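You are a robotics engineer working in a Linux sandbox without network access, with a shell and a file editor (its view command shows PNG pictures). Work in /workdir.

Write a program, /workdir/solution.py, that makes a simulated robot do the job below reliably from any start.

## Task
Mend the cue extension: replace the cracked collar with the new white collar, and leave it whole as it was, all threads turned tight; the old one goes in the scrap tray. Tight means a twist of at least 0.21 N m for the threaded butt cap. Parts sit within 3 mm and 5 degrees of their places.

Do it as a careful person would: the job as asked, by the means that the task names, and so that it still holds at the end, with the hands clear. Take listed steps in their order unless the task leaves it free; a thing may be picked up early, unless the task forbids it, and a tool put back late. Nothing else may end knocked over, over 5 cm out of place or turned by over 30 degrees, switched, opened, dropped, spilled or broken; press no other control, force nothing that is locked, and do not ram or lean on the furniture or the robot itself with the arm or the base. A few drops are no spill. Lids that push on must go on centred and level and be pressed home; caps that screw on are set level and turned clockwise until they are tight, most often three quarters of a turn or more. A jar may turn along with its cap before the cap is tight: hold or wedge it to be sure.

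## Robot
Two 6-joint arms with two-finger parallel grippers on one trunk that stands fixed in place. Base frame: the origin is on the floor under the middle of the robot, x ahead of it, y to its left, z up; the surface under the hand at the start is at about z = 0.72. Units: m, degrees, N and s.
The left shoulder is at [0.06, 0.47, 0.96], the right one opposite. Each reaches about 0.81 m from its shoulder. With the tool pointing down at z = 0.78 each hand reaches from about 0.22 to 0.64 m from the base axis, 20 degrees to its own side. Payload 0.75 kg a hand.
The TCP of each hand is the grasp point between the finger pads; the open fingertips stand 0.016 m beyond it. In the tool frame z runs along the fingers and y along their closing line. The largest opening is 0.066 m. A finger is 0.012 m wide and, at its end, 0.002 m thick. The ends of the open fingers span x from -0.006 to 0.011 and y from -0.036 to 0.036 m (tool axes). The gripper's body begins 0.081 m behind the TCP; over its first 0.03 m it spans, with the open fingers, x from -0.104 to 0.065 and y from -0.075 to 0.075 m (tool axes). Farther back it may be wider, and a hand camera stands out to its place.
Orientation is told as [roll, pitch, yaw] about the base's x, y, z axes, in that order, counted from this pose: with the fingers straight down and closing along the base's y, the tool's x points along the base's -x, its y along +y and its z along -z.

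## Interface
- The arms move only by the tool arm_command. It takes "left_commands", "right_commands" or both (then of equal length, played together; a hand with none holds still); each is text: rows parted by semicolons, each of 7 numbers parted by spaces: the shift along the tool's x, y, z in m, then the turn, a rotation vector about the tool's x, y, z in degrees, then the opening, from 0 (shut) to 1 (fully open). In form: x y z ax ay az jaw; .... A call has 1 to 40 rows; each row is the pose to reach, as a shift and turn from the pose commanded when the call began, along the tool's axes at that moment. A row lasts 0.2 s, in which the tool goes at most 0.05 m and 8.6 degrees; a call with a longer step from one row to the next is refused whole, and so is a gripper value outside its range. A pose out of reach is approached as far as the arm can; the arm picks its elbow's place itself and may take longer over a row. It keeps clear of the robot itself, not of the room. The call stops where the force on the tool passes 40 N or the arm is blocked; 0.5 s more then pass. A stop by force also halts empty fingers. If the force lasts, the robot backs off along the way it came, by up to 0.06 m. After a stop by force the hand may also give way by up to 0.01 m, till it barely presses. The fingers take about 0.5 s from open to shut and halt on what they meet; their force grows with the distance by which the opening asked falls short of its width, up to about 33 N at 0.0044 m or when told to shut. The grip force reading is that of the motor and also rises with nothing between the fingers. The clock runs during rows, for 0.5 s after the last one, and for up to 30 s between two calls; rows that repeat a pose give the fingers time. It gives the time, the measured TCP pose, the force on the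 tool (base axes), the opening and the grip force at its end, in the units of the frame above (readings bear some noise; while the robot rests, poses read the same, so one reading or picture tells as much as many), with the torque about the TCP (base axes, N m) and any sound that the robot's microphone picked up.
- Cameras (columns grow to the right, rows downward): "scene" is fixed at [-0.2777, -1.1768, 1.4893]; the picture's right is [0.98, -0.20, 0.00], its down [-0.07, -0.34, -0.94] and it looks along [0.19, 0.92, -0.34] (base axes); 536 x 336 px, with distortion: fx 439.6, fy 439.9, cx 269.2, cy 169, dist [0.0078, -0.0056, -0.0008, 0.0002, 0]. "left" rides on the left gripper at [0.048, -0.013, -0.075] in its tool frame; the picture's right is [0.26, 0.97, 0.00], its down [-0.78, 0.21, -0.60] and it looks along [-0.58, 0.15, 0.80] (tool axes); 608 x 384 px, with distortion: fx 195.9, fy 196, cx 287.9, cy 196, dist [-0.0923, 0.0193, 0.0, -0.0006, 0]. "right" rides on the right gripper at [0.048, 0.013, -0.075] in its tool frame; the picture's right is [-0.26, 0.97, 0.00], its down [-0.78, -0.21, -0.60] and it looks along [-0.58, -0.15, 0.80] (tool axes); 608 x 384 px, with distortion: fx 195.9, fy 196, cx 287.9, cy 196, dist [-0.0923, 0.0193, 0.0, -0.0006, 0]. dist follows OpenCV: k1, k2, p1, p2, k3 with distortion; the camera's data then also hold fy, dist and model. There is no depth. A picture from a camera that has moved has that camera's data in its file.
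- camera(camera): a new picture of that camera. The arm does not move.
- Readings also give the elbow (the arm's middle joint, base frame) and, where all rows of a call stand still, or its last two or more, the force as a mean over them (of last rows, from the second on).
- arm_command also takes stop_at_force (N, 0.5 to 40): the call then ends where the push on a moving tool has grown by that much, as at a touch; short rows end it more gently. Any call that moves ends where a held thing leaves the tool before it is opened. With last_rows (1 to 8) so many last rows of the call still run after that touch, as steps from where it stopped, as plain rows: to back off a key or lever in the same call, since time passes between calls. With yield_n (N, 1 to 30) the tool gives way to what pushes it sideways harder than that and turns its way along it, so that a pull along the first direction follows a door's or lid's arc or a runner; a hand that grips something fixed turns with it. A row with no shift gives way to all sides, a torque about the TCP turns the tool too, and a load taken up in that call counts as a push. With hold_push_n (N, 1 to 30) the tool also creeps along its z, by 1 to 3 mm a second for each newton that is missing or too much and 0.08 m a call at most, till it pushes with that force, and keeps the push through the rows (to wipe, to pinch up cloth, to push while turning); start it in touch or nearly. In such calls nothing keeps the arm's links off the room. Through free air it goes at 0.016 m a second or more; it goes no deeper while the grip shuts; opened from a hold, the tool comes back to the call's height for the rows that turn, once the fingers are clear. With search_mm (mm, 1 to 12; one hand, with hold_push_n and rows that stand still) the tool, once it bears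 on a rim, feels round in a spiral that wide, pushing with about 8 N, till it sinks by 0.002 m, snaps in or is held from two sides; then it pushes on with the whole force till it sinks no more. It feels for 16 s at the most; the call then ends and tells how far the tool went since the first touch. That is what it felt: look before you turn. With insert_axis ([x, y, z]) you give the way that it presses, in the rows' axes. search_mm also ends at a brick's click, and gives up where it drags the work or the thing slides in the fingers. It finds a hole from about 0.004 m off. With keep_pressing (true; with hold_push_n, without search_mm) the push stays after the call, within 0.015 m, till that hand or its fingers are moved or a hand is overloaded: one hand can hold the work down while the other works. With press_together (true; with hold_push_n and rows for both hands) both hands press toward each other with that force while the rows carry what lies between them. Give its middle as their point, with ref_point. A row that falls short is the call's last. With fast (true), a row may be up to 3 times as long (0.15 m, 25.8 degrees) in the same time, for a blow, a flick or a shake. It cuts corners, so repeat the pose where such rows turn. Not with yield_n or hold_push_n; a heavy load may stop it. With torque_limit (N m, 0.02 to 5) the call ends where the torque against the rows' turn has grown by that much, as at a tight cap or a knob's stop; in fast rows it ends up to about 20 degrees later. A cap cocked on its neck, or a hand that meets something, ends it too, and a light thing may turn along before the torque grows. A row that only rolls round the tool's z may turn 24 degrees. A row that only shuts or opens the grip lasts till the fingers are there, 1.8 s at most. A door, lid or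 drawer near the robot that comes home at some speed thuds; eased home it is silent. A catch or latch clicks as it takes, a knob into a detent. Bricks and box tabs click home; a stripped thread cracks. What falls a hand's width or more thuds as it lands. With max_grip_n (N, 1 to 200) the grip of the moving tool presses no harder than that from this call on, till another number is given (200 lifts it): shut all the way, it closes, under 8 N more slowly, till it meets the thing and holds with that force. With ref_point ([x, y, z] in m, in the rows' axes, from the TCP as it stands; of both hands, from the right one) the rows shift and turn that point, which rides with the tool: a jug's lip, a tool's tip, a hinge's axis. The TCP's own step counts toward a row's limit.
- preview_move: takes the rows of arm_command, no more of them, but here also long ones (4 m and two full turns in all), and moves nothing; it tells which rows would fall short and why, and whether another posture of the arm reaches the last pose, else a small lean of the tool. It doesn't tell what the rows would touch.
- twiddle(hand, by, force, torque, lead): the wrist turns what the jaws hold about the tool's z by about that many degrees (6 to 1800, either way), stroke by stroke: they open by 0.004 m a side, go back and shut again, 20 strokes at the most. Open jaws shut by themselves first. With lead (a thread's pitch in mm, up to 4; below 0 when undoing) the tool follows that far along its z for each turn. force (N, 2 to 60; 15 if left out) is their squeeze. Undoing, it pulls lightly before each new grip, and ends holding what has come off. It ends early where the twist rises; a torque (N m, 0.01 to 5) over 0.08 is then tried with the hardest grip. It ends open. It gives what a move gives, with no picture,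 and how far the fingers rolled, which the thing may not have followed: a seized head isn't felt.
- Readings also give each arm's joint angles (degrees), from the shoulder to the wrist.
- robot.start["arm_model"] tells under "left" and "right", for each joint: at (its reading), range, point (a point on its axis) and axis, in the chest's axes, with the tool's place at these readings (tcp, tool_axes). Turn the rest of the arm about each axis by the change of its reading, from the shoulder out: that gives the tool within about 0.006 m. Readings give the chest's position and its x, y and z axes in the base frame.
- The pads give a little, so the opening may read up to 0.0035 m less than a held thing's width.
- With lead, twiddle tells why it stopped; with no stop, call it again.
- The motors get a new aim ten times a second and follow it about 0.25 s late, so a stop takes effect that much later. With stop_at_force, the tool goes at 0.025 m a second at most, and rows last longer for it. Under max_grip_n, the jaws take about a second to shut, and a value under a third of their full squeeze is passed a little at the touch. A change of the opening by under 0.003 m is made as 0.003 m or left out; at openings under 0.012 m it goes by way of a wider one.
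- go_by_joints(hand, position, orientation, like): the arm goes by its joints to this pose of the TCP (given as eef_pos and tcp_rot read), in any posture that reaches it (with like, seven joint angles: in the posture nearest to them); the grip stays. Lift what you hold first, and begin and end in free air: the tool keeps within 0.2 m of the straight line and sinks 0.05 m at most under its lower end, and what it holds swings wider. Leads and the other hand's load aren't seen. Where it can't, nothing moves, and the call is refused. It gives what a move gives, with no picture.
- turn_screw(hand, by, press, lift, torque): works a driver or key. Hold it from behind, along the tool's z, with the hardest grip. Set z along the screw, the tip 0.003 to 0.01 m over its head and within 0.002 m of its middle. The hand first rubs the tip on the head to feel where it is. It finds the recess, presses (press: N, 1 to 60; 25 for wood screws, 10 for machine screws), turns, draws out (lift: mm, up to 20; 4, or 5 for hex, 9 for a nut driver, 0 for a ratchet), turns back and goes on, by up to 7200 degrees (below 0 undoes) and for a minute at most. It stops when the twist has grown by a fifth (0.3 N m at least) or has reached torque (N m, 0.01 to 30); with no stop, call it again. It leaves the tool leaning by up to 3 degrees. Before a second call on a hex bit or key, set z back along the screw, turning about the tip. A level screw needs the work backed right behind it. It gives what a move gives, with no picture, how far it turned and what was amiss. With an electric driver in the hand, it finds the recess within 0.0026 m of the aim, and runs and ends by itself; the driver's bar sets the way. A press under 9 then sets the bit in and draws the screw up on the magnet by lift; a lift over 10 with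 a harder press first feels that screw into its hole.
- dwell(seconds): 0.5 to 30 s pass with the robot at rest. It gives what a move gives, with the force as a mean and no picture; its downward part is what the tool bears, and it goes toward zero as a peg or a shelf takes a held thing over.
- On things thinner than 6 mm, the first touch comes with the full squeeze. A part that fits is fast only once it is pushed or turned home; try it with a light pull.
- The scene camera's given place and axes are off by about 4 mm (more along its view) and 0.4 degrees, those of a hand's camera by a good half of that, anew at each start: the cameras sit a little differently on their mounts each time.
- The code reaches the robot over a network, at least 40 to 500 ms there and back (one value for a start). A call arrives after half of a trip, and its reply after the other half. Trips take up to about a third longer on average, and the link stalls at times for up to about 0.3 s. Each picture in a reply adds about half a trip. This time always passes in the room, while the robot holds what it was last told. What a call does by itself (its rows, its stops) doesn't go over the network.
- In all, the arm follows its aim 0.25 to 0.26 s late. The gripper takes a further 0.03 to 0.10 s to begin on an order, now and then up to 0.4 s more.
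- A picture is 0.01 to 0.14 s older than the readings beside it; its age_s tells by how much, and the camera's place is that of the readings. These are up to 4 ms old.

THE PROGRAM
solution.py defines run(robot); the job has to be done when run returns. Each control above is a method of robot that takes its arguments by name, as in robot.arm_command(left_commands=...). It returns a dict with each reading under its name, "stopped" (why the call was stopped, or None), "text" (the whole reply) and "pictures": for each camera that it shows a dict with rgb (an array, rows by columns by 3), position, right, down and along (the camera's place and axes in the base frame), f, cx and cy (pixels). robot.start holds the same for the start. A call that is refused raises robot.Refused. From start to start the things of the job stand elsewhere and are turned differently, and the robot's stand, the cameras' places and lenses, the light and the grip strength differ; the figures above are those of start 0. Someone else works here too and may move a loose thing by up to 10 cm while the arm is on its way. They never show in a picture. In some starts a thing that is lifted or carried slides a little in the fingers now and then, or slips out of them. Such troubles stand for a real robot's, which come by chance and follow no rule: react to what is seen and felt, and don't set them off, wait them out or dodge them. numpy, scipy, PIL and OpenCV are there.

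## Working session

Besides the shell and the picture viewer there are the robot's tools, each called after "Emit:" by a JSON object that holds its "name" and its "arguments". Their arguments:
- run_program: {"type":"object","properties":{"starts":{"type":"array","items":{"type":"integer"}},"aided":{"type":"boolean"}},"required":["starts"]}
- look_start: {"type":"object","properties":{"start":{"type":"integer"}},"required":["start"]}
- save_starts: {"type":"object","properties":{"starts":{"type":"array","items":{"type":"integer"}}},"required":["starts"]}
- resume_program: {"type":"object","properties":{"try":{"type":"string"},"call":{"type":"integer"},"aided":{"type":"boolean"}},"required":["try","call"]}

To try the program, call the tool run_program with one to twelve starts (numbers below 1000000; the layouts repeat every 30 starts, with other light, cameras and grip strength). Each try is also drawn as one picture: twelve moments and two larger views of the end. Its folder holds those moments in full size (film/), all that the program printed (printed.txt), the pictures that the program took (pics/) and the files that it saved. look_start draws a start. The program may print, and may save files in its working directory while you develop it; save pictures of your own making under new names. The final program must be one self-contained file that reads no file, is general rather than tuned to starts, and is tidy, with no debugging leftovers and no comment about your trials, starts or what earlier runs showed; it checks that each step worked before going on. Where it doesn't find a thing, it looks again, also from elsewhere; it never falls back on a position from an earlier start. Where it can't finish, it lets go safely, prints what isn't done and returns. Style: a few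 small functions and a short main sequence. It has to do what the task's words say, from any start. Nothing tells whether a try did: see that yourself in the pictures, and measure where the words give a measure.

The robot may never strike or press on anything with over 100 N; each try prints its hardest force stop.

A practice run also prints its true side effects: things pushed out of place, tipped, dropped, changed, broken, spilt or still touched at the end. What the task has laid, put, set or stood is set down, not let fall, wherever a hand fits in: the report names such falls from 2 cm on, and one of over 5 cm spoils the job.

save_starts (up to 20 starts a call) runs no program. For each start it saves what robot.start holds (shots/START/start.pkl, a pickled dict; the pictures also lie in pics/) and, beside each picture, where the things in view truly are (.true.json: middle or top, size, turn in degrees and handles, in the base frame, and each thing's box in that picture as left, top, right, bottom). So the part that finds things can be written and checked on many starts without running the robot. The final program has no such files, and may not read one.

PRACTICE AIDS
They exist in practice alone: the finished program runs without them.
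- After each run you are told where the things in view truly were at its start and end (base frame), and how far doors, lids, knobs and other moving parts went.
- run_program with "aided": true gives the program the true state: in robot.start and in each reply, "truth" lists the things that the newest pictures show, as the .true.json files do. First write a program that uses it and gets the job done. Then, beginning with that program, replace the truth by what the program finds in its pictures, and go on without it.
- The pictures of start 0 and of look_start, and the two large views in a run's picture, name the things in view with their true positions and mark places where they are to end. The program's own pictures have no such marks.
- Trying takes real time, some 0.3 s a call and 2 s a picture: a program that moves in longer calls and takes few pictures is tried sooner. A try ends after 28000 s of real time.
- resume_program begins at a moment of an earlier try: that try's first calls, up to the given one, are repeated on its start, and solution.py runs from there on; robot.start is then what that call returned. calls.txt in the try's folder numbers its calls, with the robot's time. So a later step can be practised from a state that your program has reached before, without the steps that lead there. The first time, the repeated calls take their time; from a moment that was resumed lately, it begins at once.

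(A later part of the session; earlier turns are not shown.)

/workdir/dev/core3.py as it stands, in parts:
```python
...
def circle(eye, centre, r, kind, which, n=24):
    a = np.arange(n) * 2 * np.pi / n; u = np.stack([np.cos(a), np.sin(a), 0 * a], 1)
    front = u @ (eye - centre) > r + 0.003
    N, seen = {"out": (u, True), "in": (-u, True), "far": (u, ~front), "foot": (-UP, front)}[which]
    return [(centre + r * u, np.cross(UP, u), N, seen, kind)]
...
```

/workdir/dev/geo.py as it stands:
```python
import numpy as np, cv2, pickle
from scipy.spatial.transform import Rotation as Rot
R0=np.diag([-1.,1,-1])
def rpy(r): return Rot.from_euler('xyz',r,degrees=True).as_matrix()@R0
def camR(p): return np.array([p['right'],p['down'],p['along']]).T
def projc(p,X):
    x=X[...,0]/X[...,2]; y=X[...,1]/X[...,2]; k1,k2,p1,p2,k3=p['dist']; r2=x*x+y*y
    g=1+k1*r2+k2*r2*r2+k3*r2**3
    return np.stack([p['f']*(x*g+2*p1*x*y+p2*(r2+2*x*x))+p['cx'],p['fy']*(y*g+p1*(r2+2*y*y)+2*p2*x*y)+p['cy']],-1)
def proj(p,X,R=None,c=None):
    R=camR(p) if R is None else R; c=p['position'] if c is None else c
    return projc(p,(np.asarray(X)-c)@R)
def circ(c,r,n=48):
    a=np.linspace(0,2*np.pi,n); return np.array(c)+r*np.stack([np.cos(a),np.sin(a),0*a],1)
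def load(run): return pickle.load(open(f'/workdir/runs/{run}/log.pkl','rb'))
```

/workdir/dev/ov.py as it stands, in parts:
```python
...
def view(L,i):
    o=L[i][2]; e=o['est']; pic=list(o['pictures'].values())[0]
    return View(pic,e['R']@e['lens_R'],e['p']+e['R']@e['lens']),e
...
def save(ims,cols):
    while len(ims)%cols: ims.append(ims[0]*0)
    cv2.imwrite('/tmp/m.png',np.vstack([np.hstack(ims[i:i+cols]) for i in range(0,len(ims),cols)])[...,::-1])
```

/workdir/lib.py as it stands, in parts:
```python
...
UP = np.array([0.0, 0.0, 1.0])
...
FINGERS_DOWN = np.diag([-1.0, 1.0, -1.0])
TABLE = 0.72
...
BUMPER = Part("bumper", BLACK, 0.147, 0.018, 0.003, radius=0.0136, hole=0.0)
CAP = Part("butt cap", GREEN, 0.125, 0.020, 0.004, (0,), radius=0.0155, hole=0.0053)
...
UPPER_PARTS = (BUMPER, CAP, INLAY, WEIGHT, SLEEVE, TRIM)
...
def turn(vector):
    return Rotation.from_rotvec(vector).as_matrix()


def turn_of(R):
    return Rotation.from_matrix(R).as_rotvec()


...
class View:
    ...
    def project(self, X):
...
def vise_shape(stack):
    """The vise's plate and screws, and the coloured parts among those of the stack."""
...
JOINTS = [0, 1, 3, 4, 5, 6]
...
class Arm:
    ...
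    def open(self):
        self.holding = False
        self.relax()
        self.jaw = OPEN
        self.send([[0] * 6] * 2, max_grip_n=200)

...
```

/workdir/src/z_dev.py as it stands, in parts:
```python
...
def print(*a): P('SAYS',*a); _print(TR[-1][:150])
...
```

View /workdir/runs/014_start50/film.png

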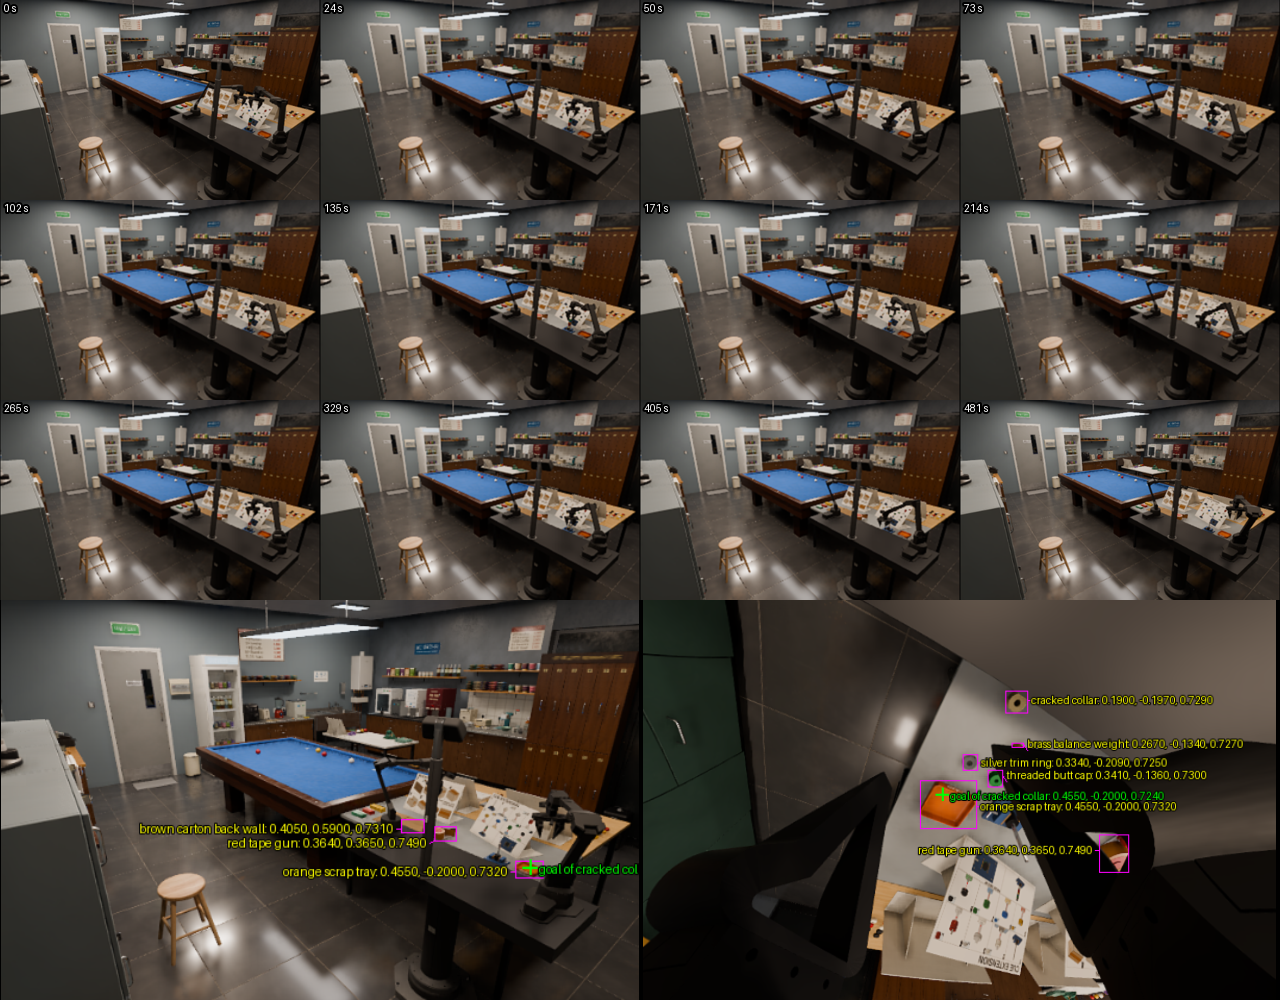

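```bash
cd /workdir; cat dev/ov.py; sed -n '/^#5[0-9] /,/^#150/p' runs/014_start83/trace.txt | cut -c1-170 | head -90; python3 - <<'E'
import pickle,numpy as np
L=pickle.load(open('runs/014_start83/log.pkl','rb'))
for i in range(56,112):
    n,k,o=L[i]; print(i,n[:3],o['left_joint angles'],o['left_eef_pos'],o['left_tcp_rot'],o['left_ft_force'],[l[:150] for l in o['text'].split('\n') if 'reach' in l])
E
```

```text
import sys; sys.path.insert(0,'/workdir'); sys.path.insert(0,'/workdir/dev')
from lib import *
from geo import load
np.set_printoptions(precision=2,suppress=True,linewidth=200)
def view(L,i):
    o=L[i][2]; e=o['est']; pic=list(o['pictures'].values())[0]
    return View(pic,e['R']@e['lens_R'],e['p']+e['R']@e['lens']),e
def tile(v,part,R,p,label='',half=45,sc=5,gain=1.0,draw=True):
    c=v.project(p+R@UP*part.height/2).astype(int)
    im=np.pad(v.picture['rgb'],((half,half),(half,half),(0,0)))
    c=np.clip(c,0,[607,383])
    im=im[c[1]:c[1]+2*half,c[0]:c[0]+2*half]
    im=(255*(im/255.)**(1/gain)).astype('u1')
    im=cv2.resize(im,None,fx=sc,fy=sc,interpolation=cv2.INTER_CUBIC)
    if draw:
        X=part_shape(part)((v.eye-p)@R)[0]@R.T+p
        for u in (v.project(X)-c+half+.5)*sc: cv2.circle(im,tuple(int(round(k)) for k in u-.5),1,(255,0,0),-1)
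    im=np.ascontiguousarray(im[::-1,::-1]); cv2.putText(im,label,(5,18),0,.55,(255,255,0),2)
    return im
def save(ims,cols):
    while len(ims)%cols: ims.append(ims[0]*0)
    cv2.imwrite('/tmp/m.png',np.vstack([np.hstack(ims[i:i+cols]) for i in range(0,len(ims),cols)])[...,::-1])
#52   jump [-2.72  1.31 -0.85] [-0.31 -0.51  0.08]
#52  measure [512.59 128.67 123.52] 0.94 0.84  TRUE [515. 110. 125.] t0
#53   FAR z 152.5 [ 3.01 -4.6   8.  ] F 3.7
#54  measure [512.47 128.66 123.59] 0.95 0.93  TRUE [515. 110. 125.] t0
#55   settle x1 [-0.63 -0.22  0.47]
#56   shut 0.0295
#56  grasped [ 0.14 -0.   21.38] q [  39.   62.   25.   -3.   96. -160.]
#57   roll 160 q6 159.4 T -0.03 False
#58   press z 146.7 [ 0.2  -0.18 -9.03] F -3.6
#62   jump [-3.15  2.25 -5.22] [ 0.63  0.66 -0.14]
#62  measure [512.83 128.43 125.66] 0.95 0.61  TRUE [515. 110. 126.] t0
#65   FAR z 132.5 [ -2.79   1.62 -13.13] F -3.6
#70   settle x8 [-0.63  0.81 -4.34]
#70 SAYS Trying again: the hand does not get to the butt cap
#70 TAKE_OFF butt cap
#74   jump [ -5.81   5.75 -12.48] [ 1.76  2.33 -0.  ]
#74   vise share 0.28
#74  spot [512.17 129.45 126.  ] 1.00 0.80  TRUE [515. 110. 126.] t0
#74 unscrew left lean 0.0
#75   FAR z 182.2 [ 0.21  0.87 -8.75] F 0.2
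#78   jump [ 8.49 -7.56 18.23] [-2.42 -2.97  0.23]
#78   vise share 0.57
#78  measure [512.19 128.76 125.53] 0.98 0.89  TRUE [515. 110. 126.] t0
#79   FAR z 157.9 [ 0.87 -2.16 12.39] F -1.5
#80   FAR z 135.8 [-0.   -0.57 -9.76] F 0.6
#86   settle x8 [ 0.98 -0.72 -0.26]
#87   shut 0.0296
#87  grasped [-1.32 -0.   19.73] q [  39.   62.   25.   -3.   96. -160.]
#88   roll 160 q6 159.4 T -0.04 False
#89   press z 145.9 [-0.2   0.04 -9.12] F -13.8
#93  measure [512.76 128.71 125.94] 0.93 0.88  TRUE [515. 110. 127.] t0
#101   settle x8 [ 1.82 -0.7   5.22]
#101 SAYS Trying again: the hand does not get to the butt cap
#101 TAKE_OFF butt cap
#102   FAR z 180.0 [ -2.21   1.46 -11.  ] F -2.6
#105   FAR z 207.2 [-0.17  1.81 12.2 ] F -2.5
#106   jump [-14.5   12.7  -25.38] [ 3.27  4.1  -0.25]
#106   vise share 0.24
#106  spot [512.17 129.45 128.  ] 0.95 0.84  TRUE [515. 110. 127.] t0
#106 unscrew left lean 0.0
#108   FAR z 172.9 [ -2.28   1.86 -18.15] F 1.4
#109   FAR z 161.9 [ 2.46 -2.32 12.9 ] F 3.2
#111   jump [ 16.4  -14.13  31.94] [-3.75 -4.75  0.16]
#111   vise share 0.51
#111  measure [512.61 128.73 128.19] 0.95 0.82  TRUE [515. 110. 127.] t0
#112   FAR z 139.6 [-2.34  3.48 -8.58] F -0.3
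#114   settle x3 [ 0.05  0.06 -1.17]
#115   shut 0.0304
#115  grasped [-0.04  0.   18.83] q [  39.   62.   26.   -2.   96. -160.]
#116   roll 160 q6 159.9 T -0.04 False
#117   press z 163.7 [ 0.32 -0.65  4.33] F -10.7
#118   FAR z 152.5 [ -5.52   3.68 -41.33] F -35.9
#119   STOP stopped in row 4 (left hand): the held thing left the tool; the commanded pose is now the measured one []
#119 SAYS Trying again: the part is no longer in the fingers
#120 TAKE_OFF butt cap
#122   FAR z 185.2 [-3.14  3.52 -9.8 ] F -4.0
#123  spot None 0.53 0.52  TRUE [515. 110. 128.] t0
#125  spot [512.17 128.05 141.  ] 0.91 0.79  TRUE [515. 110. 128.] t0
#127   jump [-0.88  1.51 -6.94] [ 0.79  1.1  -0.07]
#127  spot [512.87 128.05 126.  ] 0.88 0.84  TRUE [515. 110. 128.] t0
#127 unscrew left lean 0.0
#131  measure [512.91 128.59 127.28] 0.90 0.86  TRUE [515. 110. 128.] t0
#139   settle x8 [-0.42  0.46 -0.85]
#140   shut 0.0296
#140  grasped [ 0.52  0.   19.15] q [  39.   61.   26.   -2.   95. -160.]
#141   roll 160 q6 159.6 T -0.06 False
#142   press z 147.5 [ 0.07 -0.06 -9.06] F -6.9
#146   jump [-3.16  2.7  -5.12] [0.58 0.71 0.18]
#146  measure [512.21 128.76 128.05] 0.89 0.70  TRUE [515. 110. 129.] t0
#147   settle x1 [-0.23  0.07  1.1 ]
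#148   shut 0.0296
#148  grasped [ 0.13 -0.   21.1 ] q [  39.   62.   23.   -2.   97. -160.]
#149   roll 160 q6 159.8 T -0.01 False
#150   press z 168.9 [0.12 0.35 7.06] F -2.2
56 arm [38.8, 61.6, 0.0, 25.3, -2.7, 96.1, -159.7] [0.5186, 0.1126, 0.8668] [-3.6, -1.9, 161.8] [6.4, -6.5, -0.2] []
57 arm [38.8, 62.1, 0.0, 24.2, -2.3, 96.8, 159.4] [0.5184, 0.1122, 0.8684] [-1.1, -3.7, 120.9] [3.1, -2.5, -0.9] []
58 arm [38.8, 63.9, 0.0, 20.6, -2.4, 99.0, 159.6] [0.5188, 0.1118, 0.8685] [-1.0, -4.1, 121.2] [17.9, -15.4, -3.6] []
59 arm [38.8, 63.4, 0.0, 21.5, -2.3, 98.4, 159.6] [0.5187, 0.1118, 0.8685] [-1.0, -4.0, 121.2] [6.9, -7.0, 0.3] []
60 arm [38.8, 63.3, 0.0, 21.7, -2.5, 98.5, 159.8] [0.5186, 0.1127, 0.8685] [-1.2, -4.2, 121.4] [6.2, -5.4, -2.0] []
61 arm [38.7, 64.3, 0.0, 20.2, -2.4, 99.3, -159.4] [0.5186, 0.1129, 0.8662] [-3.6, -2.8, 162.3] [11.4, -8.3, -2.0] []Traceback (most recent call last):
  File "<stdin>", line 4, in <module>
KeyError: 'left_joint angles'
```

```bash
cd /workdir; python3 - <<'E'
import pickle,numpy as np
L=pickle.load(open('runs/014_start83/log.pkl','rb'))
for i in range(48,120):
    n,k,o=L[i]
    if n=='camera': print(i,'cam',np.round(o['est']['p']*1e3,1),o.get('jump')); continue
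    print(i,n[:3],o['left_joint angles'],o['left_eef_pos'],o['left_tcp_rot'],o['left_ft_force'],[l[:150] for l in o['text'].split('\n') if 'reach' in l])
E
python3 - <<'E'
import sys; sys.path.insert(0,'/workdir/dev')
from ov import *
import pickle
L=pickle.load(open('/workdir/runs/014_start83/log.pkl','rb'))
ims=[]
vise=(turn(UP*0.0),np.array([.5125,.1285,0]))
for i in (52,62,74,78,106,111):
    v,e=view(L,i); im=cv2.resize(v.picture['rgb'],None,fx=2,fy=2,interpolation=cv2.INTER_CUBIC)
    X=vise_shape(set(UPPER_PARTS)-{BUMPER,CAP})((v.eye-vise[1])@vise[0])[0]@vise[0].T+vise[1]
    for u in v.project(X)*2+.5: cv2.circle(im,tuple(int(round(k)) for k in u),1,(255,0,0),-1)
    im=np.ascontiguousarray(im[100:650,300:850][::-1,::-1]); cv2.putText(im,str(i),(5,18),0,.6,(255,255,0),2); ims.append(im)
save(ims,3)
E
```

```text
48 arm [38.8, 57.4, 0.0, 25.4, -2.7, 99.3, -159.3] [0.5139, 0.1165, 0.9093] [-3.3, -1.0, 162.3] [2.7, -2.4, -4.8] []
49 arm [38.8, 56.9, 0.0, 25.2, -2.8, 99.5, -0.5] [0.5144, 0.1167, 0.916] [2.8, 1.5, -38.9] [2.7, -2.1, -2.6] []
50 arm [38.7, 58.9, 0.0, 21.4, -2.6, 101.1, -158.8] [0.5168, 0.1153, 0.9153] [-2.9, -0.4, 163.0] [-3.4, 2.7, -1.0] []
51 arm [38.9, 57.5, 0.0, 28.4, -2.7, 96.5, -159.7] [0.5141, 0.1156, 0.8936] [-3.4, -1.3, 161.7] [-5.8, 5.6, 0.2] []
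52 cam [508.3 131.5 171.7] (array([-2.71535466,  1.30544456, -0.84942073]), array([-0.3086822 , -0.5102277 ,  0.07697816]))
53 arm [38.9, 63.0, 0.0, 21.2, -2.5, 97.5, -159.7] [0.5219, 0.1082, 0.8743] [-2.9, -0.8, 161.8] [0.5, -1.0, 3.7] []
54 cam [515.3 124.7 152.8] (array([-0.54614749,  0.60082581,  0.28612905]), array([-0.02254698, -0.15506923,  0.07027983]))
55 arm [38.9, 61.8, 0.0, 25.1, -2.6, 96.1, -159.6] [0.5186, 0.1121, 0.8667] [-3.5, -1.9, 161.8] [2.2, -2.1, -1.2] []
56 arm [38.8, 61.6, 0.0, 25.3, -2.7, 96.1, -159.7] [0.5186, 0.1126, 0.8668] [-3.6, -1.9, 161.8] [6.4, -6.5, -0.2] []
57 arm [38.8, 62.1, 0.0, 24.2, -2.3, 96.8, 159.4] [0.5184, 0.1122, 0.8684] [-1.1, -3.7, 120.9] [3.1, -2.5, -0.9] []
58 arm [38.8, 63.9, 0.0, 20.6, -2.4, 99.0, 159.6] [0.5188, 0.1118, 0.8685] [-1.0, -4.1, 121.2] [17.9, -15.4, -3.6] []
59 arm [38.8, 63.4, 0.0, 21.5, -2.3, 98.4, 159.6] [0.5187, 0.1118, 0.8685] [-1.0, -4.0, 121.2] [6.9, -7.0, 0.3] []
60 arm [38.8, 63.3, 0.0, 21.7, -2.5, 98.5, 159.8] [0.5186, 0.1127, 0.8685] [-1.2, -4.2, 121.4] [6.2, -5.4, -2.0] []
61 arm [38.7, 64.3, 0.0, 20.2, -2.4, 99.3, -159.4] [0.5186, 0.1129, 0.8662] [-3.6, -2.8, 162.3] [11.4, -8.3, -2.0] []
62 cam [509.  131.8 139.1] (array([-3.14957864,  2.24802097, -5.22304801]), array([ 0.63129583,  0.65744756, -0.13588682]))
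63 arm [38.7, 65.7, 0.0, 16.4, -2.5, 100.6, -159.6] [0.5222, 0.1103, 0.8715] [-3.2, -1.7, 162.2] [6.0, -4.8, -2.3] []
64 arm [38.7, 65.3, 0.0, 14.9, -2.5, 101.3, -159.6] [0.5238, 0.1088, 0.8824] [-2.8, -0.6, 162.2] [-6.1, 4.3, 1.7] []
65 arm [38.7, 63.1, 0.0, 23.8, -2.2, 96.3, -159.3] [0.5196, 0.1113, 0.8595] [-3.2, -2.2, 162.3] [-1.2, 1.8, -3.6] []
66 arm [38.7, 64.1, 0.0, 18.6, -2.5, 98.6, -159.2] [0.525, 0.1086, 0.8754] [-2.8, -0.4, 162.5] [12.7, -10.2, -2.0] []
67 arm [38.7, 62.7, 0.0, 22.8, -2.3, 97.4, -159.1] [0.5196, 0.1118, 0.869] [-3.2, -2.0, 162.5] [5.5, -5.7, -2.5] []
68 arm [38.7, 62.5, 0.0, 22.0, -2.5, 96.4, -159.2] [0.525, 0.1082, 0.8747] [-2.6, 0.0, 162.4] [2.7, -2.8, -3.9] []
69 arm [38.7, 62.4, 0.0, 21.7, -2.4, 97.5, -159.1] [0.5226, 0.1101, 0.8771] [-2.8, -0.7, 162.5] [6.6, -5.1, -1.3] []
70 arm [38.7, 62.9, 0.0, 22.5, -2.4, 96.9, -159.5] [0.5218, 0.1105, 0.8682] [-3.0, -1.4, 162.1] [-12.3, 10.5, -1.2] []
71 arm [38.7, 58.9, 0.0, 21.2, -2.4, 99.7, -159.5] [0.5206, 0.1113, 0.9163] [-2.1, 1.0, 162.2] [6.2, -3.9, -3.4] []
72 arm [38.7, 58.0, 0.0, 21.4, -2.4, 99.3, -0.2] [0.5215, 0.1103, 0.924] [2.3, -1.3, -38.5] [10.9, -8.2, 1.2] []
73 arm [38.7, 45.3, 0.0, 45.6, -2.6, 81.2, -0.3] [0.5205, 0.1127, 0.9263] [2.7, -7.9, -39.3] [-6.5, 5.0, -3.7] []
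74 cam [506.7 135.9 189.2] (array([ -5.80601306,   5.75293746, -12.48172829]), array([ 1.75723337,  2.33447581, -0.00306576]))
75 arm [38.8, 59.7, 0.0, 18.8, -2.6, 98.6, -0.8] [0.5281, 0.1056, 0.9202] [2.5, -2.9, -39.1] [-3.7, 2.6, 0.2] []
76 arm [38.9, 61.8, 0.0, 20.6, -2.5, 96.1, -0.4] [0.5282, 0.1031, 0.8891] [2.5, -1.5, -39.0] [0.6, -1.2, 2.4] []
77 arm [38.9, 62.5, 0.0, 19.8, -2.4, 96.3, -159.8] [0.5285, 0.102, 0.8864] [-1.8, 2.1, 161.5] [2.0, -1.5, 2.0] []
78 cam [521.2 119.  166.5] (array([ 8.49239909, -7.5562587 , 18.22722814]), array([-2.4181216 , -2.96804115,  0.23125614]))
79 arm [39.0, 61.0, 0.0, 24.3, -2.6, 96.4, -160.4] [0.5198, 0.1098, 0.8783] [-3.0, -0.8, 161.0] [-11.2, 8.5, -1.5] []
80 arm [38.9, 63.2, 0.0, 24.1, -2.5, 96.0, -160.1] [0.519, 0.1113, 0.8565] [-3.5, -2.4, 161.3] [-12.6, 9.5, 0.6] []
81 arm [38.8, 63.4, 0.0, 23.3, -2.5, 97.5, -160.2] [0.5169, 0.1133, 0.8592] [-3.8, -3.2, 161.3] [3.7, -3.5, -3.8] []
82 arm [38.8, 61.8, 0.0, 24.8, -2.5, 96.0, -160.3] [0.5196, 0.1116, 0.868] [-3.2, -1.6, 161.2] [12.1, -9.9, -2.6] []
83 arm [38.8, 60.9, 0.0, 26.5, -2.5, 94.9, -160.2] [0.5196, 0.1117, 0.8678] [-3.1, -1.4, 161.2] [18.2, -13.4, -0.8] []
84 arm [38.8, 61.3, 0.0, 25.4, -2.5, 95.8, -160.3] [0.5194, 0.1117, 0.8704] [-3.1, -1.5, 161.2] [-0.9, 0.4, 2.7] []
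85 arm [38.8, 60.7, 0.0, 27.8, -2.4, 94.3, -160.2] [0.518, 0.1127, 0.8636] [-3.3, -1.9, 161.2] [3.4, -3.3, 1.7] []
86 arm [38.8, 61.8, 0.0, 25.2, -2.4, 95.6, -160.3] [0.5199, 0.1112, 0.8658] [-3.2, -1.6, 161.2] [5.3, -4.5, 2.3] []
87 arm [38.7, 61.9, 0.0, 25.0, -2.5, 95.7, -160.3] [0.5202, 0.1118, 0.8657] [-3.3, -1.6, 161.2] [0.0, 0.0, 0.5] []
88 arm [38.8, 62.6, 0.0, 23.5, -2.2, 96.6, 159.5] [0.5194, 0.1104, 0.8666] [-1.2, -3.4, 120.9] [-12.5, 9.0, -1.5] []
89 arm [38.8, 63.0, 0.0, 22.7, -2.3, 97.2, 159.8] [0.5192, 0.1104, 0.8665] [-1.2, -3.5, 121.3] [7.7, -6.2, -13.8] []
90 arm [38.9, 62.7, 0.0, 23.2, -2.3, 96.9, 159.9] [0.5192, 0.1105, 0.8665] [-1.2, -3.5, 121.4] [4.5, -2.9, -6.6] []
91 arm [38.9, 62.7, 0.0, 22.6, -2.4, 97.3, 160.2] [0.5197, 0.1104, 0.8699] [-1.4, -3.3, 121.7] [6.8, -5.1, -2.6] []
92 arm [38.8, 62.6, 0.0, 22.1, -2.5, 97.7, -159.5] [0.5206, 0.1106, 0.8737] [-3.1, -1.4, 162.1] [11.0, -9.1, 0.0] []
93 cam [514.  127.2 151.7] (array([ 0.28558887, -0.4021539 , -1.43512325]), array([0.05455245, 0.05404327, 0.02125829]))
94 arm [38.8, 62.6, 0.0, 22.1, -2.5, 98.0, -159.6] [0.5199, 0.1115, 0.8733] [-3.2, -1.7, 161.9] [5.8, -3.8, -2.7] []
95 arm [38.8, 61.8, 0.0, 24.5, -2.5, 96.9, -159.6] [0.518, 0.113, 0.8691] [-3.4, -2.2, 161.9] [4.3, -3.3, -1.8] []
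96 arm [38.8, 61.3, 0.0, 26.7, -2.5, 95.2, -159.6] [0.5178, 0.1132, 0.8632] [-3.4, -2.2, 161.8] [1.9, -2.0, -3.2] []
97 arm [38.8, 62.1, 0.0, 23.4, -2.5, 96.6, -159.7] [0.5212, 0.1106, 0.8715] [-3.1, -1.2, 161.8] [4.2, -3.0, -3.0] []
98 arm [38.7, 61.8, 0.0, 24.4, -2.5, 96.5, -159.6] [0.5196, 0.1123, 0.87] [-3.3, -1.7, 161.9] [2.3, -2.8, -1.6] []
99 arm [38.7, 61.6, 0.0, 24.7, -2.5, 96.4, -159.6] [0.5195, 0.1125, 0.8701] [-3.3, -1.7, 162.0] [5.5, -5.0, 0.6] []
100 arm [38.7, 61.6, 0.0, 24.8, -2.5, 96.1, -159.5] [0.52, 0.1122, 0.87] [-3.2, -1.5, 162.1] [6.7, -4.3, 1.7] []
101 arm [38.7, 62.1, 0.0, 23.2, -2.5, 97.0, -159.5] [0.5211, 0.1115, 0.8731] [-3.1, -1.3, 162.1] [1.3, -0.7, 1.2] []
102 arm [38.7, 59.4, 0.0, 23.0, -2.3, 98.9, -159.7] [0.5187, 0.113, 0.9016] [-2.6, -0.4, 162.0] [7.4, -5.6, -2.6] []
103 arm [38.7, 59.4, 0.0, 21.2, -2.6, 99.5, -159.7] [0.5212, 0.1118, 0.9105] [-2.5, 0.7, 162.0] [6.7, -5.7, -3.9] []
104 arm [38.7, 59.4, 0.0, 19.3, -2.5, 100.7, -0.4] [0.5217, 0.1109, 0.9205] [2.5, -0.7, -38.5] [6.5, -5.7, -1.2] []
105 arm [38.7, 44.1, 0.0, 47.9, -2.6, 80.0, -0.6] [0.5178, 0.1149, 0.9264] [2.7, -8.0, -39.7] [-8.2, 5.5, -2.5] []
106 cam [498.6 142.8 181.8] (array([-14.49850181,  12.69897041, -25.37507674]), array([ 3.27082498,  4.09524373, -0.24722785]))
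107 arm [38.7, 44.2, 0.0, 45.7, -2.6, 82.2, -0.7] [0.5178, 0.1149, 0.9366] [2.7, -7.9, -39.7] [-7.7, 6.5, -2.3] []
108 arm [38.8, 58.7, 0.0, 21.2, -2.5, 95.7, -0.8] [0.5312, 0.1021, 0.9182] [2.6, -4.4, -39.4] [7.0, -5.1, 1.4] []
109 arm [38.8, 59.7, 0.0, 21.4, -2.5, 93.4, -0.8] [0.5363, 0.0978, 0.9075] [2.6, -5.5, -39.4] [0.8, -1.1, 3.2] []
110 arm [38.9, 61.0, 0.0, 21.4, -2.7, 93.7, -159.5] [0.5344, 0.0991, 0.8938] [-1.2, 4.5, 161.8] [-5.3, 5.0, -1.4] []
111 cam [529.4 114.  180.2] (array([ 16.40305991, -14.12944645,  31.94399937]), array([-3.75183787, -4.75391072,  0.15961738]))
112 arm [38.6, 61.3, 0.0, 28.3, -2.3, 95.3, -160.1] [0.5139, 0.1176, 0.855] [-3.9, -3.9, 161.6] [-13.8, 11.7, -0.3] []
113 arm [38.6, 62.1, 0.0, 25.0, -2.5, 96.4, -160.1] [0.5188, 0.115, 0.8633] [-3.6, -2.5, 161.6] [-9.6, 8.4, -1.8] []
114 arm [38.8, 61.6, 0.0, 26.4, -2.5, 95.8, -159.8] [0.5166, 0.1141, 0.8622] [-3.7, -2.7, 161.6] [9.4, -6.1, 1.6] []
115 arm [38.8, 61.7, 0.0, 26.2, -2.4, 96.0, -159.8] [0.5164, 0.1138, 0.8621] [-3.5, -2.8, 161.7] [13.2, -10.4, 5.0] []
116 arm [38.7, 63.4, 0.0, 22.2, -2.3, 98.2, 159.9] [0.5185, 0.1129, 0.8656] [-0.9, -4.3, 121.6] [11.7, -8.9, 6.6] []
117 arm [38.8, 66.0, 0.0, 14.3, -2.5, 102.9, 160.0] [0.5195, 0.1116, 0.879] [-1.2, -3.9, 121.8] [-4.1, 4.3, -10.7] []
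118 arm [38.8, 66.9, 0.0, 14.7, -2.5, 104.1, 160.3] [0.5138, 0.1152, 0.8683] [-0.4, -6.3, 122.0] [6.1, -5.4, -35.9] []
119 arm [42.6, 62.4, 0.0, 13.9, -13.2, 103.4, 158.7] [0.5208, 0.1071, 0.9227] [-12.2, -4.0, 119.7] [-3.9, 3.1, 0.9] []
```

View /tmp/m.png

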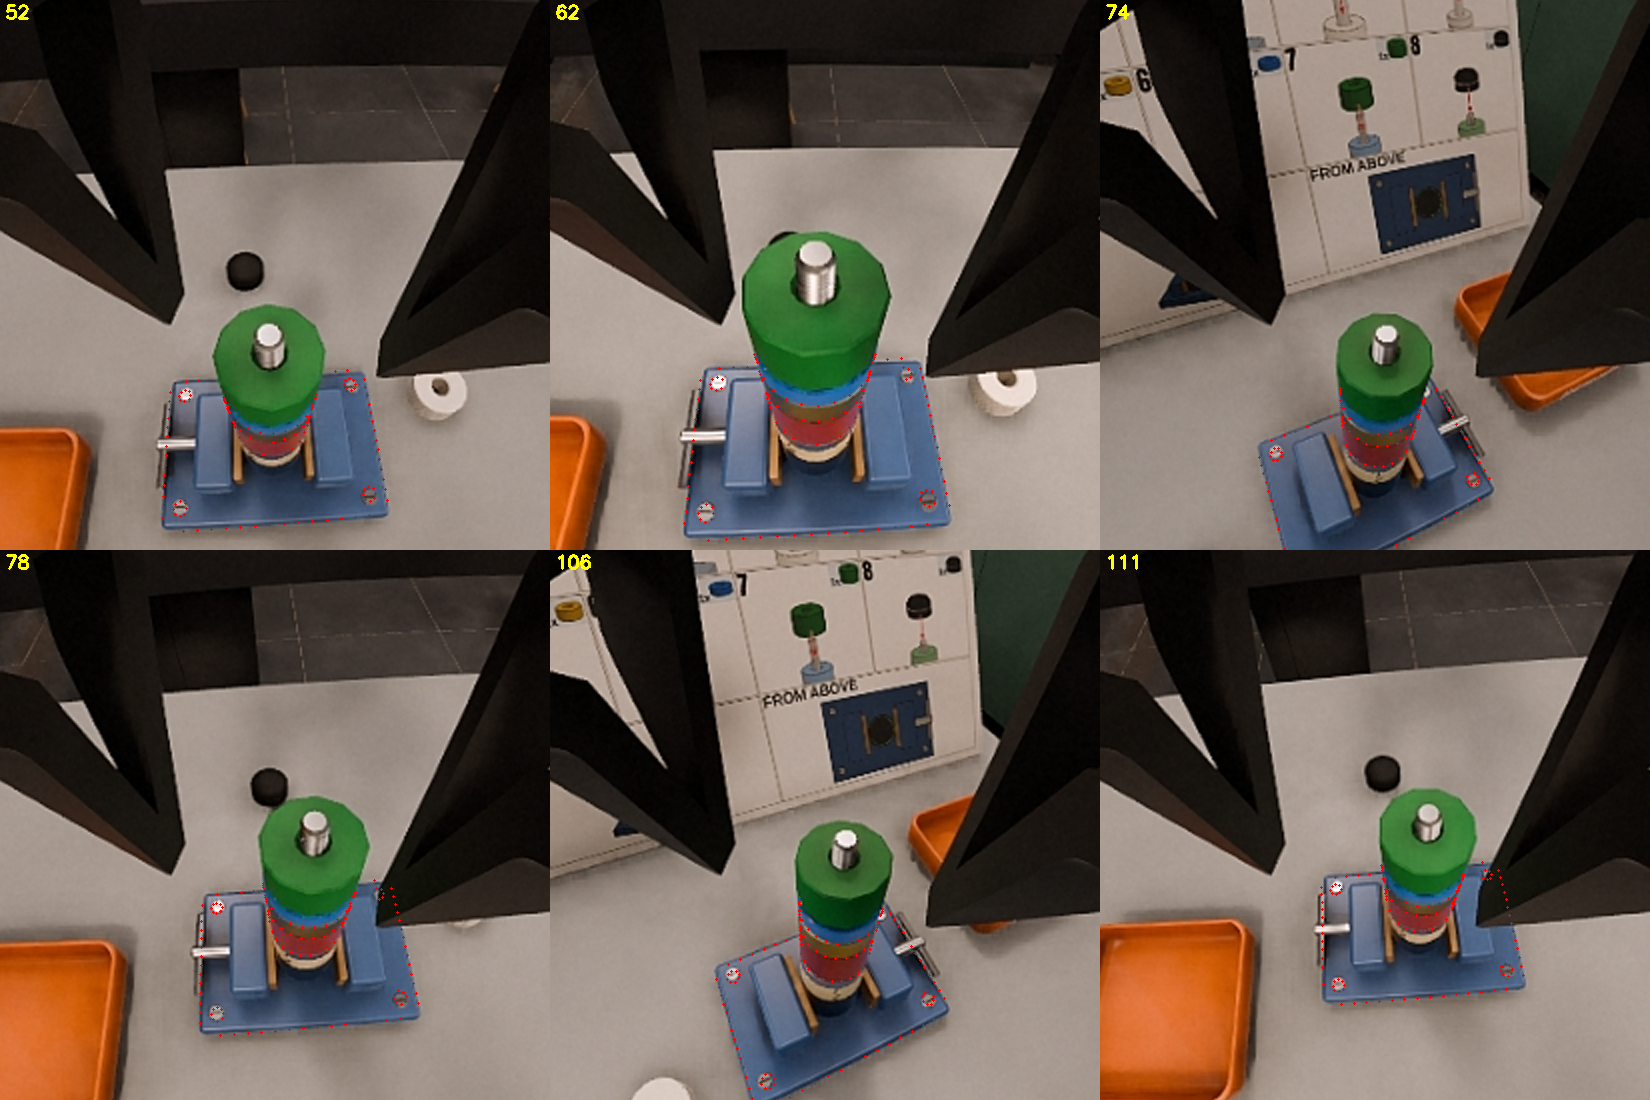

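```bash
cd /workdir; python3 - <<'E'
import pickle,numpy as np
from lib import *
np.set_printoptions(precision=1,suppress=True,linewidth=200)
L=pickle.load(open('runs/014_start83/log.pkl','rb'))
print(L[106][2].keys()); print(L[106][2]['text']); print({k:v for k,v in L[106][2]['pictures']['left'].items() if k!='rgb'})
for run,side in (('014_start83','left'),('014_start34','left'),('014_start89','right')):
  L=pickle.load(open('runs/%s/log.pkl'%run,'rb')); last=None; D=[]
  for i,(n,k,o) in enumerate(L):
    if n=='arm_command': last=o
    if n=='camera' and k['camera']==side and last:
        R=Rotation.from_euler('xyz',last[side+'_tcp_rot'],degrees=True).as_matrix()@FINGERS_DOWN
        pic=o['pictures'][side]; s=1 if side=='left' else -1
        d=(np.array(pic['position'])-(np.array(last[side+'_eef_pos'])+R@[.048,-.0127*s,-.0752]))*1e3
        D.append(d)
        if np.linalg.norm(d)>1.5: print(run,i,d,pic.get('age_s'),o.get('jump',[None])[0],last[side+'_joint angles'])
  print(np.percentile(np.linalg.norm(D,axis=1),[50,75,90]))
E
```

```text
dict_keys(['stopped', 'text', 'taken', 'truth', 'pictures', 'est', 'jump'])
taken
{'position': array([0.5, 0.1, 1. ]), 'right': array([0.4, 0.9, 0. ]), 'down': array([ 0.6, -0.3,  0.7]), 'along': array([ 0.6, -0.3, -0.7]), 'f': 195.9, 'cx': 287.9, 'cy': 196.0, 'fy': 196.0, 'dist': array([-0.1,  0. ,  0. , -0. ,  0. ]), 'model': 'radial', 'age_s': 0.042}
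014_start83 691 [-0.   0.5  2.7] 0.041 [-38.3  28.4 -25.7] [38.7, 43.1, 0.0, 54.6, -2.4, 77.9, -0.7]
[0.6 0.7 0.9]
[0.5 0.6 0.7]
014_start89 602 [ 0.4 -0.6 -1.5] 0.041 [ 0.  -0.2 -0.5] [33.2, 26.9, 0.0, 79.7, 2.4, 65.2, -3.2]
[1.  1.1 1.2]
```

```bash
cd /workdir; cat > dev/errs.py <<'E'
import sys; sys.path.insert(0,'/workdir')
import pickle,numpy as np
from lib import *
np.set_printoptions(precision=1,suppress=True,linewidth=200)
run,side=sys.argv[1:3]; lo,hi=map(int,sys.argv[3:5])
L=pickle.load(open('/workdir/runs/%s/log.pkl'%run,'rb')); last=None; first=None
for i,(n,k,o) in enumerate(L):
    if n=='arm_command': last=o
    if n=='camera' and k['camera']==side and 'jump' in o and lo<=i<=hi:
        R=Rotation.from_euler('xyz',last[side+'_tcp_rot'],degrees=True).as_matrix()@FINGERS_DOWN
        p=np.array(last[side+'_eef_pos'])-TABLE*UP; e=o['est']
        q=last[side+'_joint angles']; A=turn(UP*np.radians(-q[0]*(1 if side=='left' else -1)))
        print(i,'q',np.array(q)[JOINTS],'dp',A.T@(e['p']-p)*1e3,'dR',A.T@np.degrees(turn_of(e['R']@R.T)),'F',A.T@last[side+'_ft_force'],'t',last['t'])
E
python3 dev/errs.py 014_start83 left 0 300; echo; python3 dev/errs.py 013_start53 left 0 120
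```

```text
8 q [36.7 22.7 76.3 -0.4 71.1  0. ] dp [-9.9 11.7  1.9] dR [-2.6 -2.3  0.1] F [12.9 -0.2  1.1] t 9.4
10 q [28.9 23.3 79.5 -2.6 69.2  0.7] dp [-7.1 13.9  1.4] dR [-2.5 -2.1  0. ] F [0.9 0.5 3.2] t 11.3
12 q [45.  24.3 81.9 -2.7 66.2  0.5] dp [-12.8   9.6   0.2] dR [-2.8 -2.   0.3] F [-9.1  0.2 -0.9] t 13.2
20 q [39.1 44.4 49.6 -3.2 78.   0.6] dp [-11.6   9.5   0.1] dR [-2.6 -2.3 -0.4] F [-14.6   0.5  -1.6] t 21.0
23 q [38.9 44.9 48.8 -2.8 78.6  0.4] dp [-11.4   9.6  -0. ] dR [-2.6 -2.2 -0.4] F [-3.9 -1.2  1.4] t 23.5
25 q [38.8 45.8 52.3 -2.6 74.3  0.4] dp [-11.6   9.7   0.2] dR [-2.6 -2.3 -0.2] F [ 1.7 -0.4  3.4] t 25.0
43 q [38.9 45.1 48.4 -2.7 79.   0.1] dp [-11.4   9.5   0.5] dR [-2.7 -2.3 -0.3] F [-15.4   0.8  -1.9] t 44.8
52 q [  38.9   57.5   28.4   -2.7   96.5 -159.7] dp [-14.5   8.7  -1.9] dR [-2.6 -2.9 -0.6] F [-8.   0.7  0.2] t 61.2
54 q [  38.9   63.    21.2   -2.5   97.5 -159.7] dp [-15.5   8.8  -1.5] dR [-2.4 -3.1 -0.6] F [ 1.  -0.5  3.7] t 62.7
62 q [  38.7   64.3   20.2   -2.4   99.3 -159.4] dp [-19.3   8.7  -7.1] dR [-2.4 -2.1 -0.7] F [14.1  0.7 -2. ] t 76.3
74 q [38.7 45.3 45.6 -2.6 81.2 -0.3] dp [-25.3   9.5 -17.1] dR [-2.6  0.7 -0.4] F [-8.2 -0.2 -3.7] t 88.9
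78 q [  38.9   62.5   19.8   -2.4   96.3 -159.8] dp [-16.3   8.6   0.1] dR [-2.5 -3.1 -0.6] F [2.5 0.1 2. ] t 93.9
93 q [  38.8   62.6   22.1   -2.5   97.7 -159.5] dp [-15.6   8.8  -2. ] dR [-2.4 -3.  -0.5] F [14.3 -0.2  0. ] t 115.1
106 q [38.7 44.1 47.9 -2.6 80.  -0.6] dp [-32.4   9.8 -24.6] dR [-2.7  2.2 -0.4] F [-9.8 -0.8 -2.5] t 128.6
111 q [  38.9   61.    21.4   -2.7   93.7 -159.5] dp [-13.2   8.5   6.4] dR [-2.5 -3.8 -0.7] F [-7.3  0.6 -1.4] t 134.3
127 q [38.9 45.  49.5 -2.4 79.  -0.9] dp [-12.1   9.7   0.6] dR [-2.6 -2.4 -0.3] F [-16.4   0.4  -2. ] t 156.8
131 q [  38.7   60.2   27.    -2.5   94.9 -159.7] dp [-14.4   8.6  -1.6] dR [-2.5 -3.  -0.5] F [ 4.8 -0.1  2. ] t 161.6
146 q [  38.8   62.8   22.2   -2.4   97.8 -159.8] dp [-19.1   8.8  -6.9] dR [-2.4 -2.1 -0.4] F [10.5 -0.1  0.4] t 182.2
170 q [38.9 46.2 46.  -2.6 80.  -1. ] dp [-12.    9.4   0.3] dR [-2.6 -2.5 -0.5] F [-17.4  -0.1  -2.3] t 214.8
173 q [38.8 45.5 55.  -2.3 71.8 -0.8] dp [-11.7  10.1   0.6] dR [-2.6 -2.3 -0.1] F [ 1.7 -0.2  2.3] t 217.3
175 q [38.8 47.4 55.7 -2.8 69.2 -0.6] dp [-11.9   9.9   0.7] dR [-2.6 -2.3  0. ] F [1.  1.2 3. ] t 218.8
197 q [38.9 45.5 48.1 -2.5 79.  -0.9] dp [-11.9   9.8   0.3] dR [-2.6 -2.4 -0.4] F [-16.2  -1.   -1.9] t 245.9
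200 q [38.8 45.5 56.9 -2.6 69.5 -0.1] dp [-11.7   9.9   0.7] dR [-2.6 -2.2  0.1] F [1.4 0.1 4.1] t 248.5
202 q [38.8 48.4 56.9 -2.5 67.8 -0.7] dp [-11.8   9.9   0.5] dR [-2.6 -2.1  0.2] F [-8.7  0.4  2.1] t 250.0
226 q [39.2 44.8 49.1 -2.6 78.6 -0.6] dp [-12.1   9.4   0.4] dR [-2.7 -2.5 -0.3] F [-16.4  -0.1  -1.4] t 277.7
229 q [38.8 47.3 56.6 -2.5 68.7 -0.5] dp [-12.1  10.1   0.3] dR [-2.6 -2.2  0. ] F [-1.6 -0.7  2.1] t 280.7
231 q [38.8 49.6 57.7 -2.6 64.9 -0.4] dp [-11.7  10.3   0.7] dR [-2.7 -2.1  0.3] F [ 1.1 -0.3  3.9] t 282.2
253 q [39.1 44.8 49.3 -2.8 78.  -0.8] dp [-12.9   9.4   0.5] dR [-2.6 -2.6 -0.3] F [-16.9  -0.   -1.1] t 308.7
256 q [38.8 49.6 57.8 -2.7 65.3 -0.3] dp [-12.2   9.9   0.7] dR [-2.5 -2.2  0.3] F [-4.8 -0.3  1.5] t 312.5
258 q [38.8 51.1 59.  -2.4 62.1 -0.9] dp [-12.2  10.1   1. ] dR [-2.5 -2.2  0.3] F [ 1.5 -0.1  2.7] t 314.0
277 q [38.8 45.1 48.9 -2.6 78.3 -0.5] dp [-12.4   9.4   0.3] dR [-2.6 -2.5 -0.4] F [-16.8   0.8  -2.4] t 340.7
288 q [39.2 46.4 48.1 -2.7 79.4 -0.4] dp [-12.9   9.4  -0. ] dR [-2.6 -2.6 -0.3] F [-17.2   0.4  -1.6] t 356.5

8 q [36.5 22.8 76.  -0.2 71.4  0. ] dp [-13.1  11.5   3.3] dR [-2.5 -2.9  0.1] F [14.7  0.5  0.8] t 10.6
11 q [28.5 23.6 79.4 -2.3 69.9  0.4] dp [-11.4  13.9   0.1] dR [-2.7 -2.6 -0. ] F [ 1.5 -0.6  3.6] t 13.8
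13 q [45.6 24.4 81.3 -3.1 67.1  1.2] dp [-18.    7.5   1.4] dR [-2.7 -2.7  0.1] F [-10.2  -1.7  -0.4] t 16.9
25 q [39.1 45.3 48.5 -3.  79.   0.3] dp [-15.7   8.    2.3] dR [-2.5 -2.7 -0.2] F [21.  -0.5 -0.2] t 32.7
28 q [38.8 45.2 48.6 -2.6 78.9 -0.5] dp [-15.6   8.2   2.2] dR [-2.4 -2.7 -0.2] F [ 4.1 -0.2  3.2] t 36.1
30 q [38.8 46.  51.8 -2.2 74.8 -0.7] dp [-15.8   8.5   2.3] dR [-2.5 -2.7  0. ] F [ 0.8 -0.5  2.9] t 38.2
53 q [39.  45.5 48.2 -2.2 79.2 -0.9] dp [-15.5   8.2   1.3] dR [-2.4 -2.6 -0.1] F [-17.   -0.4  -2.2] t 69.1
57 q [  38.8   59.6   29.6   -2.5   94.3 -159.3] dp [-16.5   7.8   1.2] dR [-2.8 -2.9 -0.4] F [-17.6  -0.1  -1.7] t 75.3
69 q [  38.9   60.1   29.5   -2.9   93.4 -159.5] dp [-17.2   7.2  -0. ] dR [-2.6 -2.7 -0.6] F [-9.1 -0.4 -2.9] t 95.7
82 q [  38.9   60.6   27.1   -2.5   94.9 -159.8] dp [-17.7   7.3   0.1] dR [-2.6 -2.8 -0.4] F [-8.3  0.7 -2.1] t 117.9
97 q [  38.9   60.6   28.5   -2.7   93.9 -159.3] dp [-17.6   7.6   0.1] dR [-2.6 -2.7 -0.5] F [-8.2  0.2  0.1] t 141.8
105 q [  38.8   61.7   25.7   -2.4   95.8 -159.7] dp [-18.1   7.3  -0. ] dR [-2.6 -2.7 -0.6] F [-16.3  -0.1  -0.7] t 157.1
```

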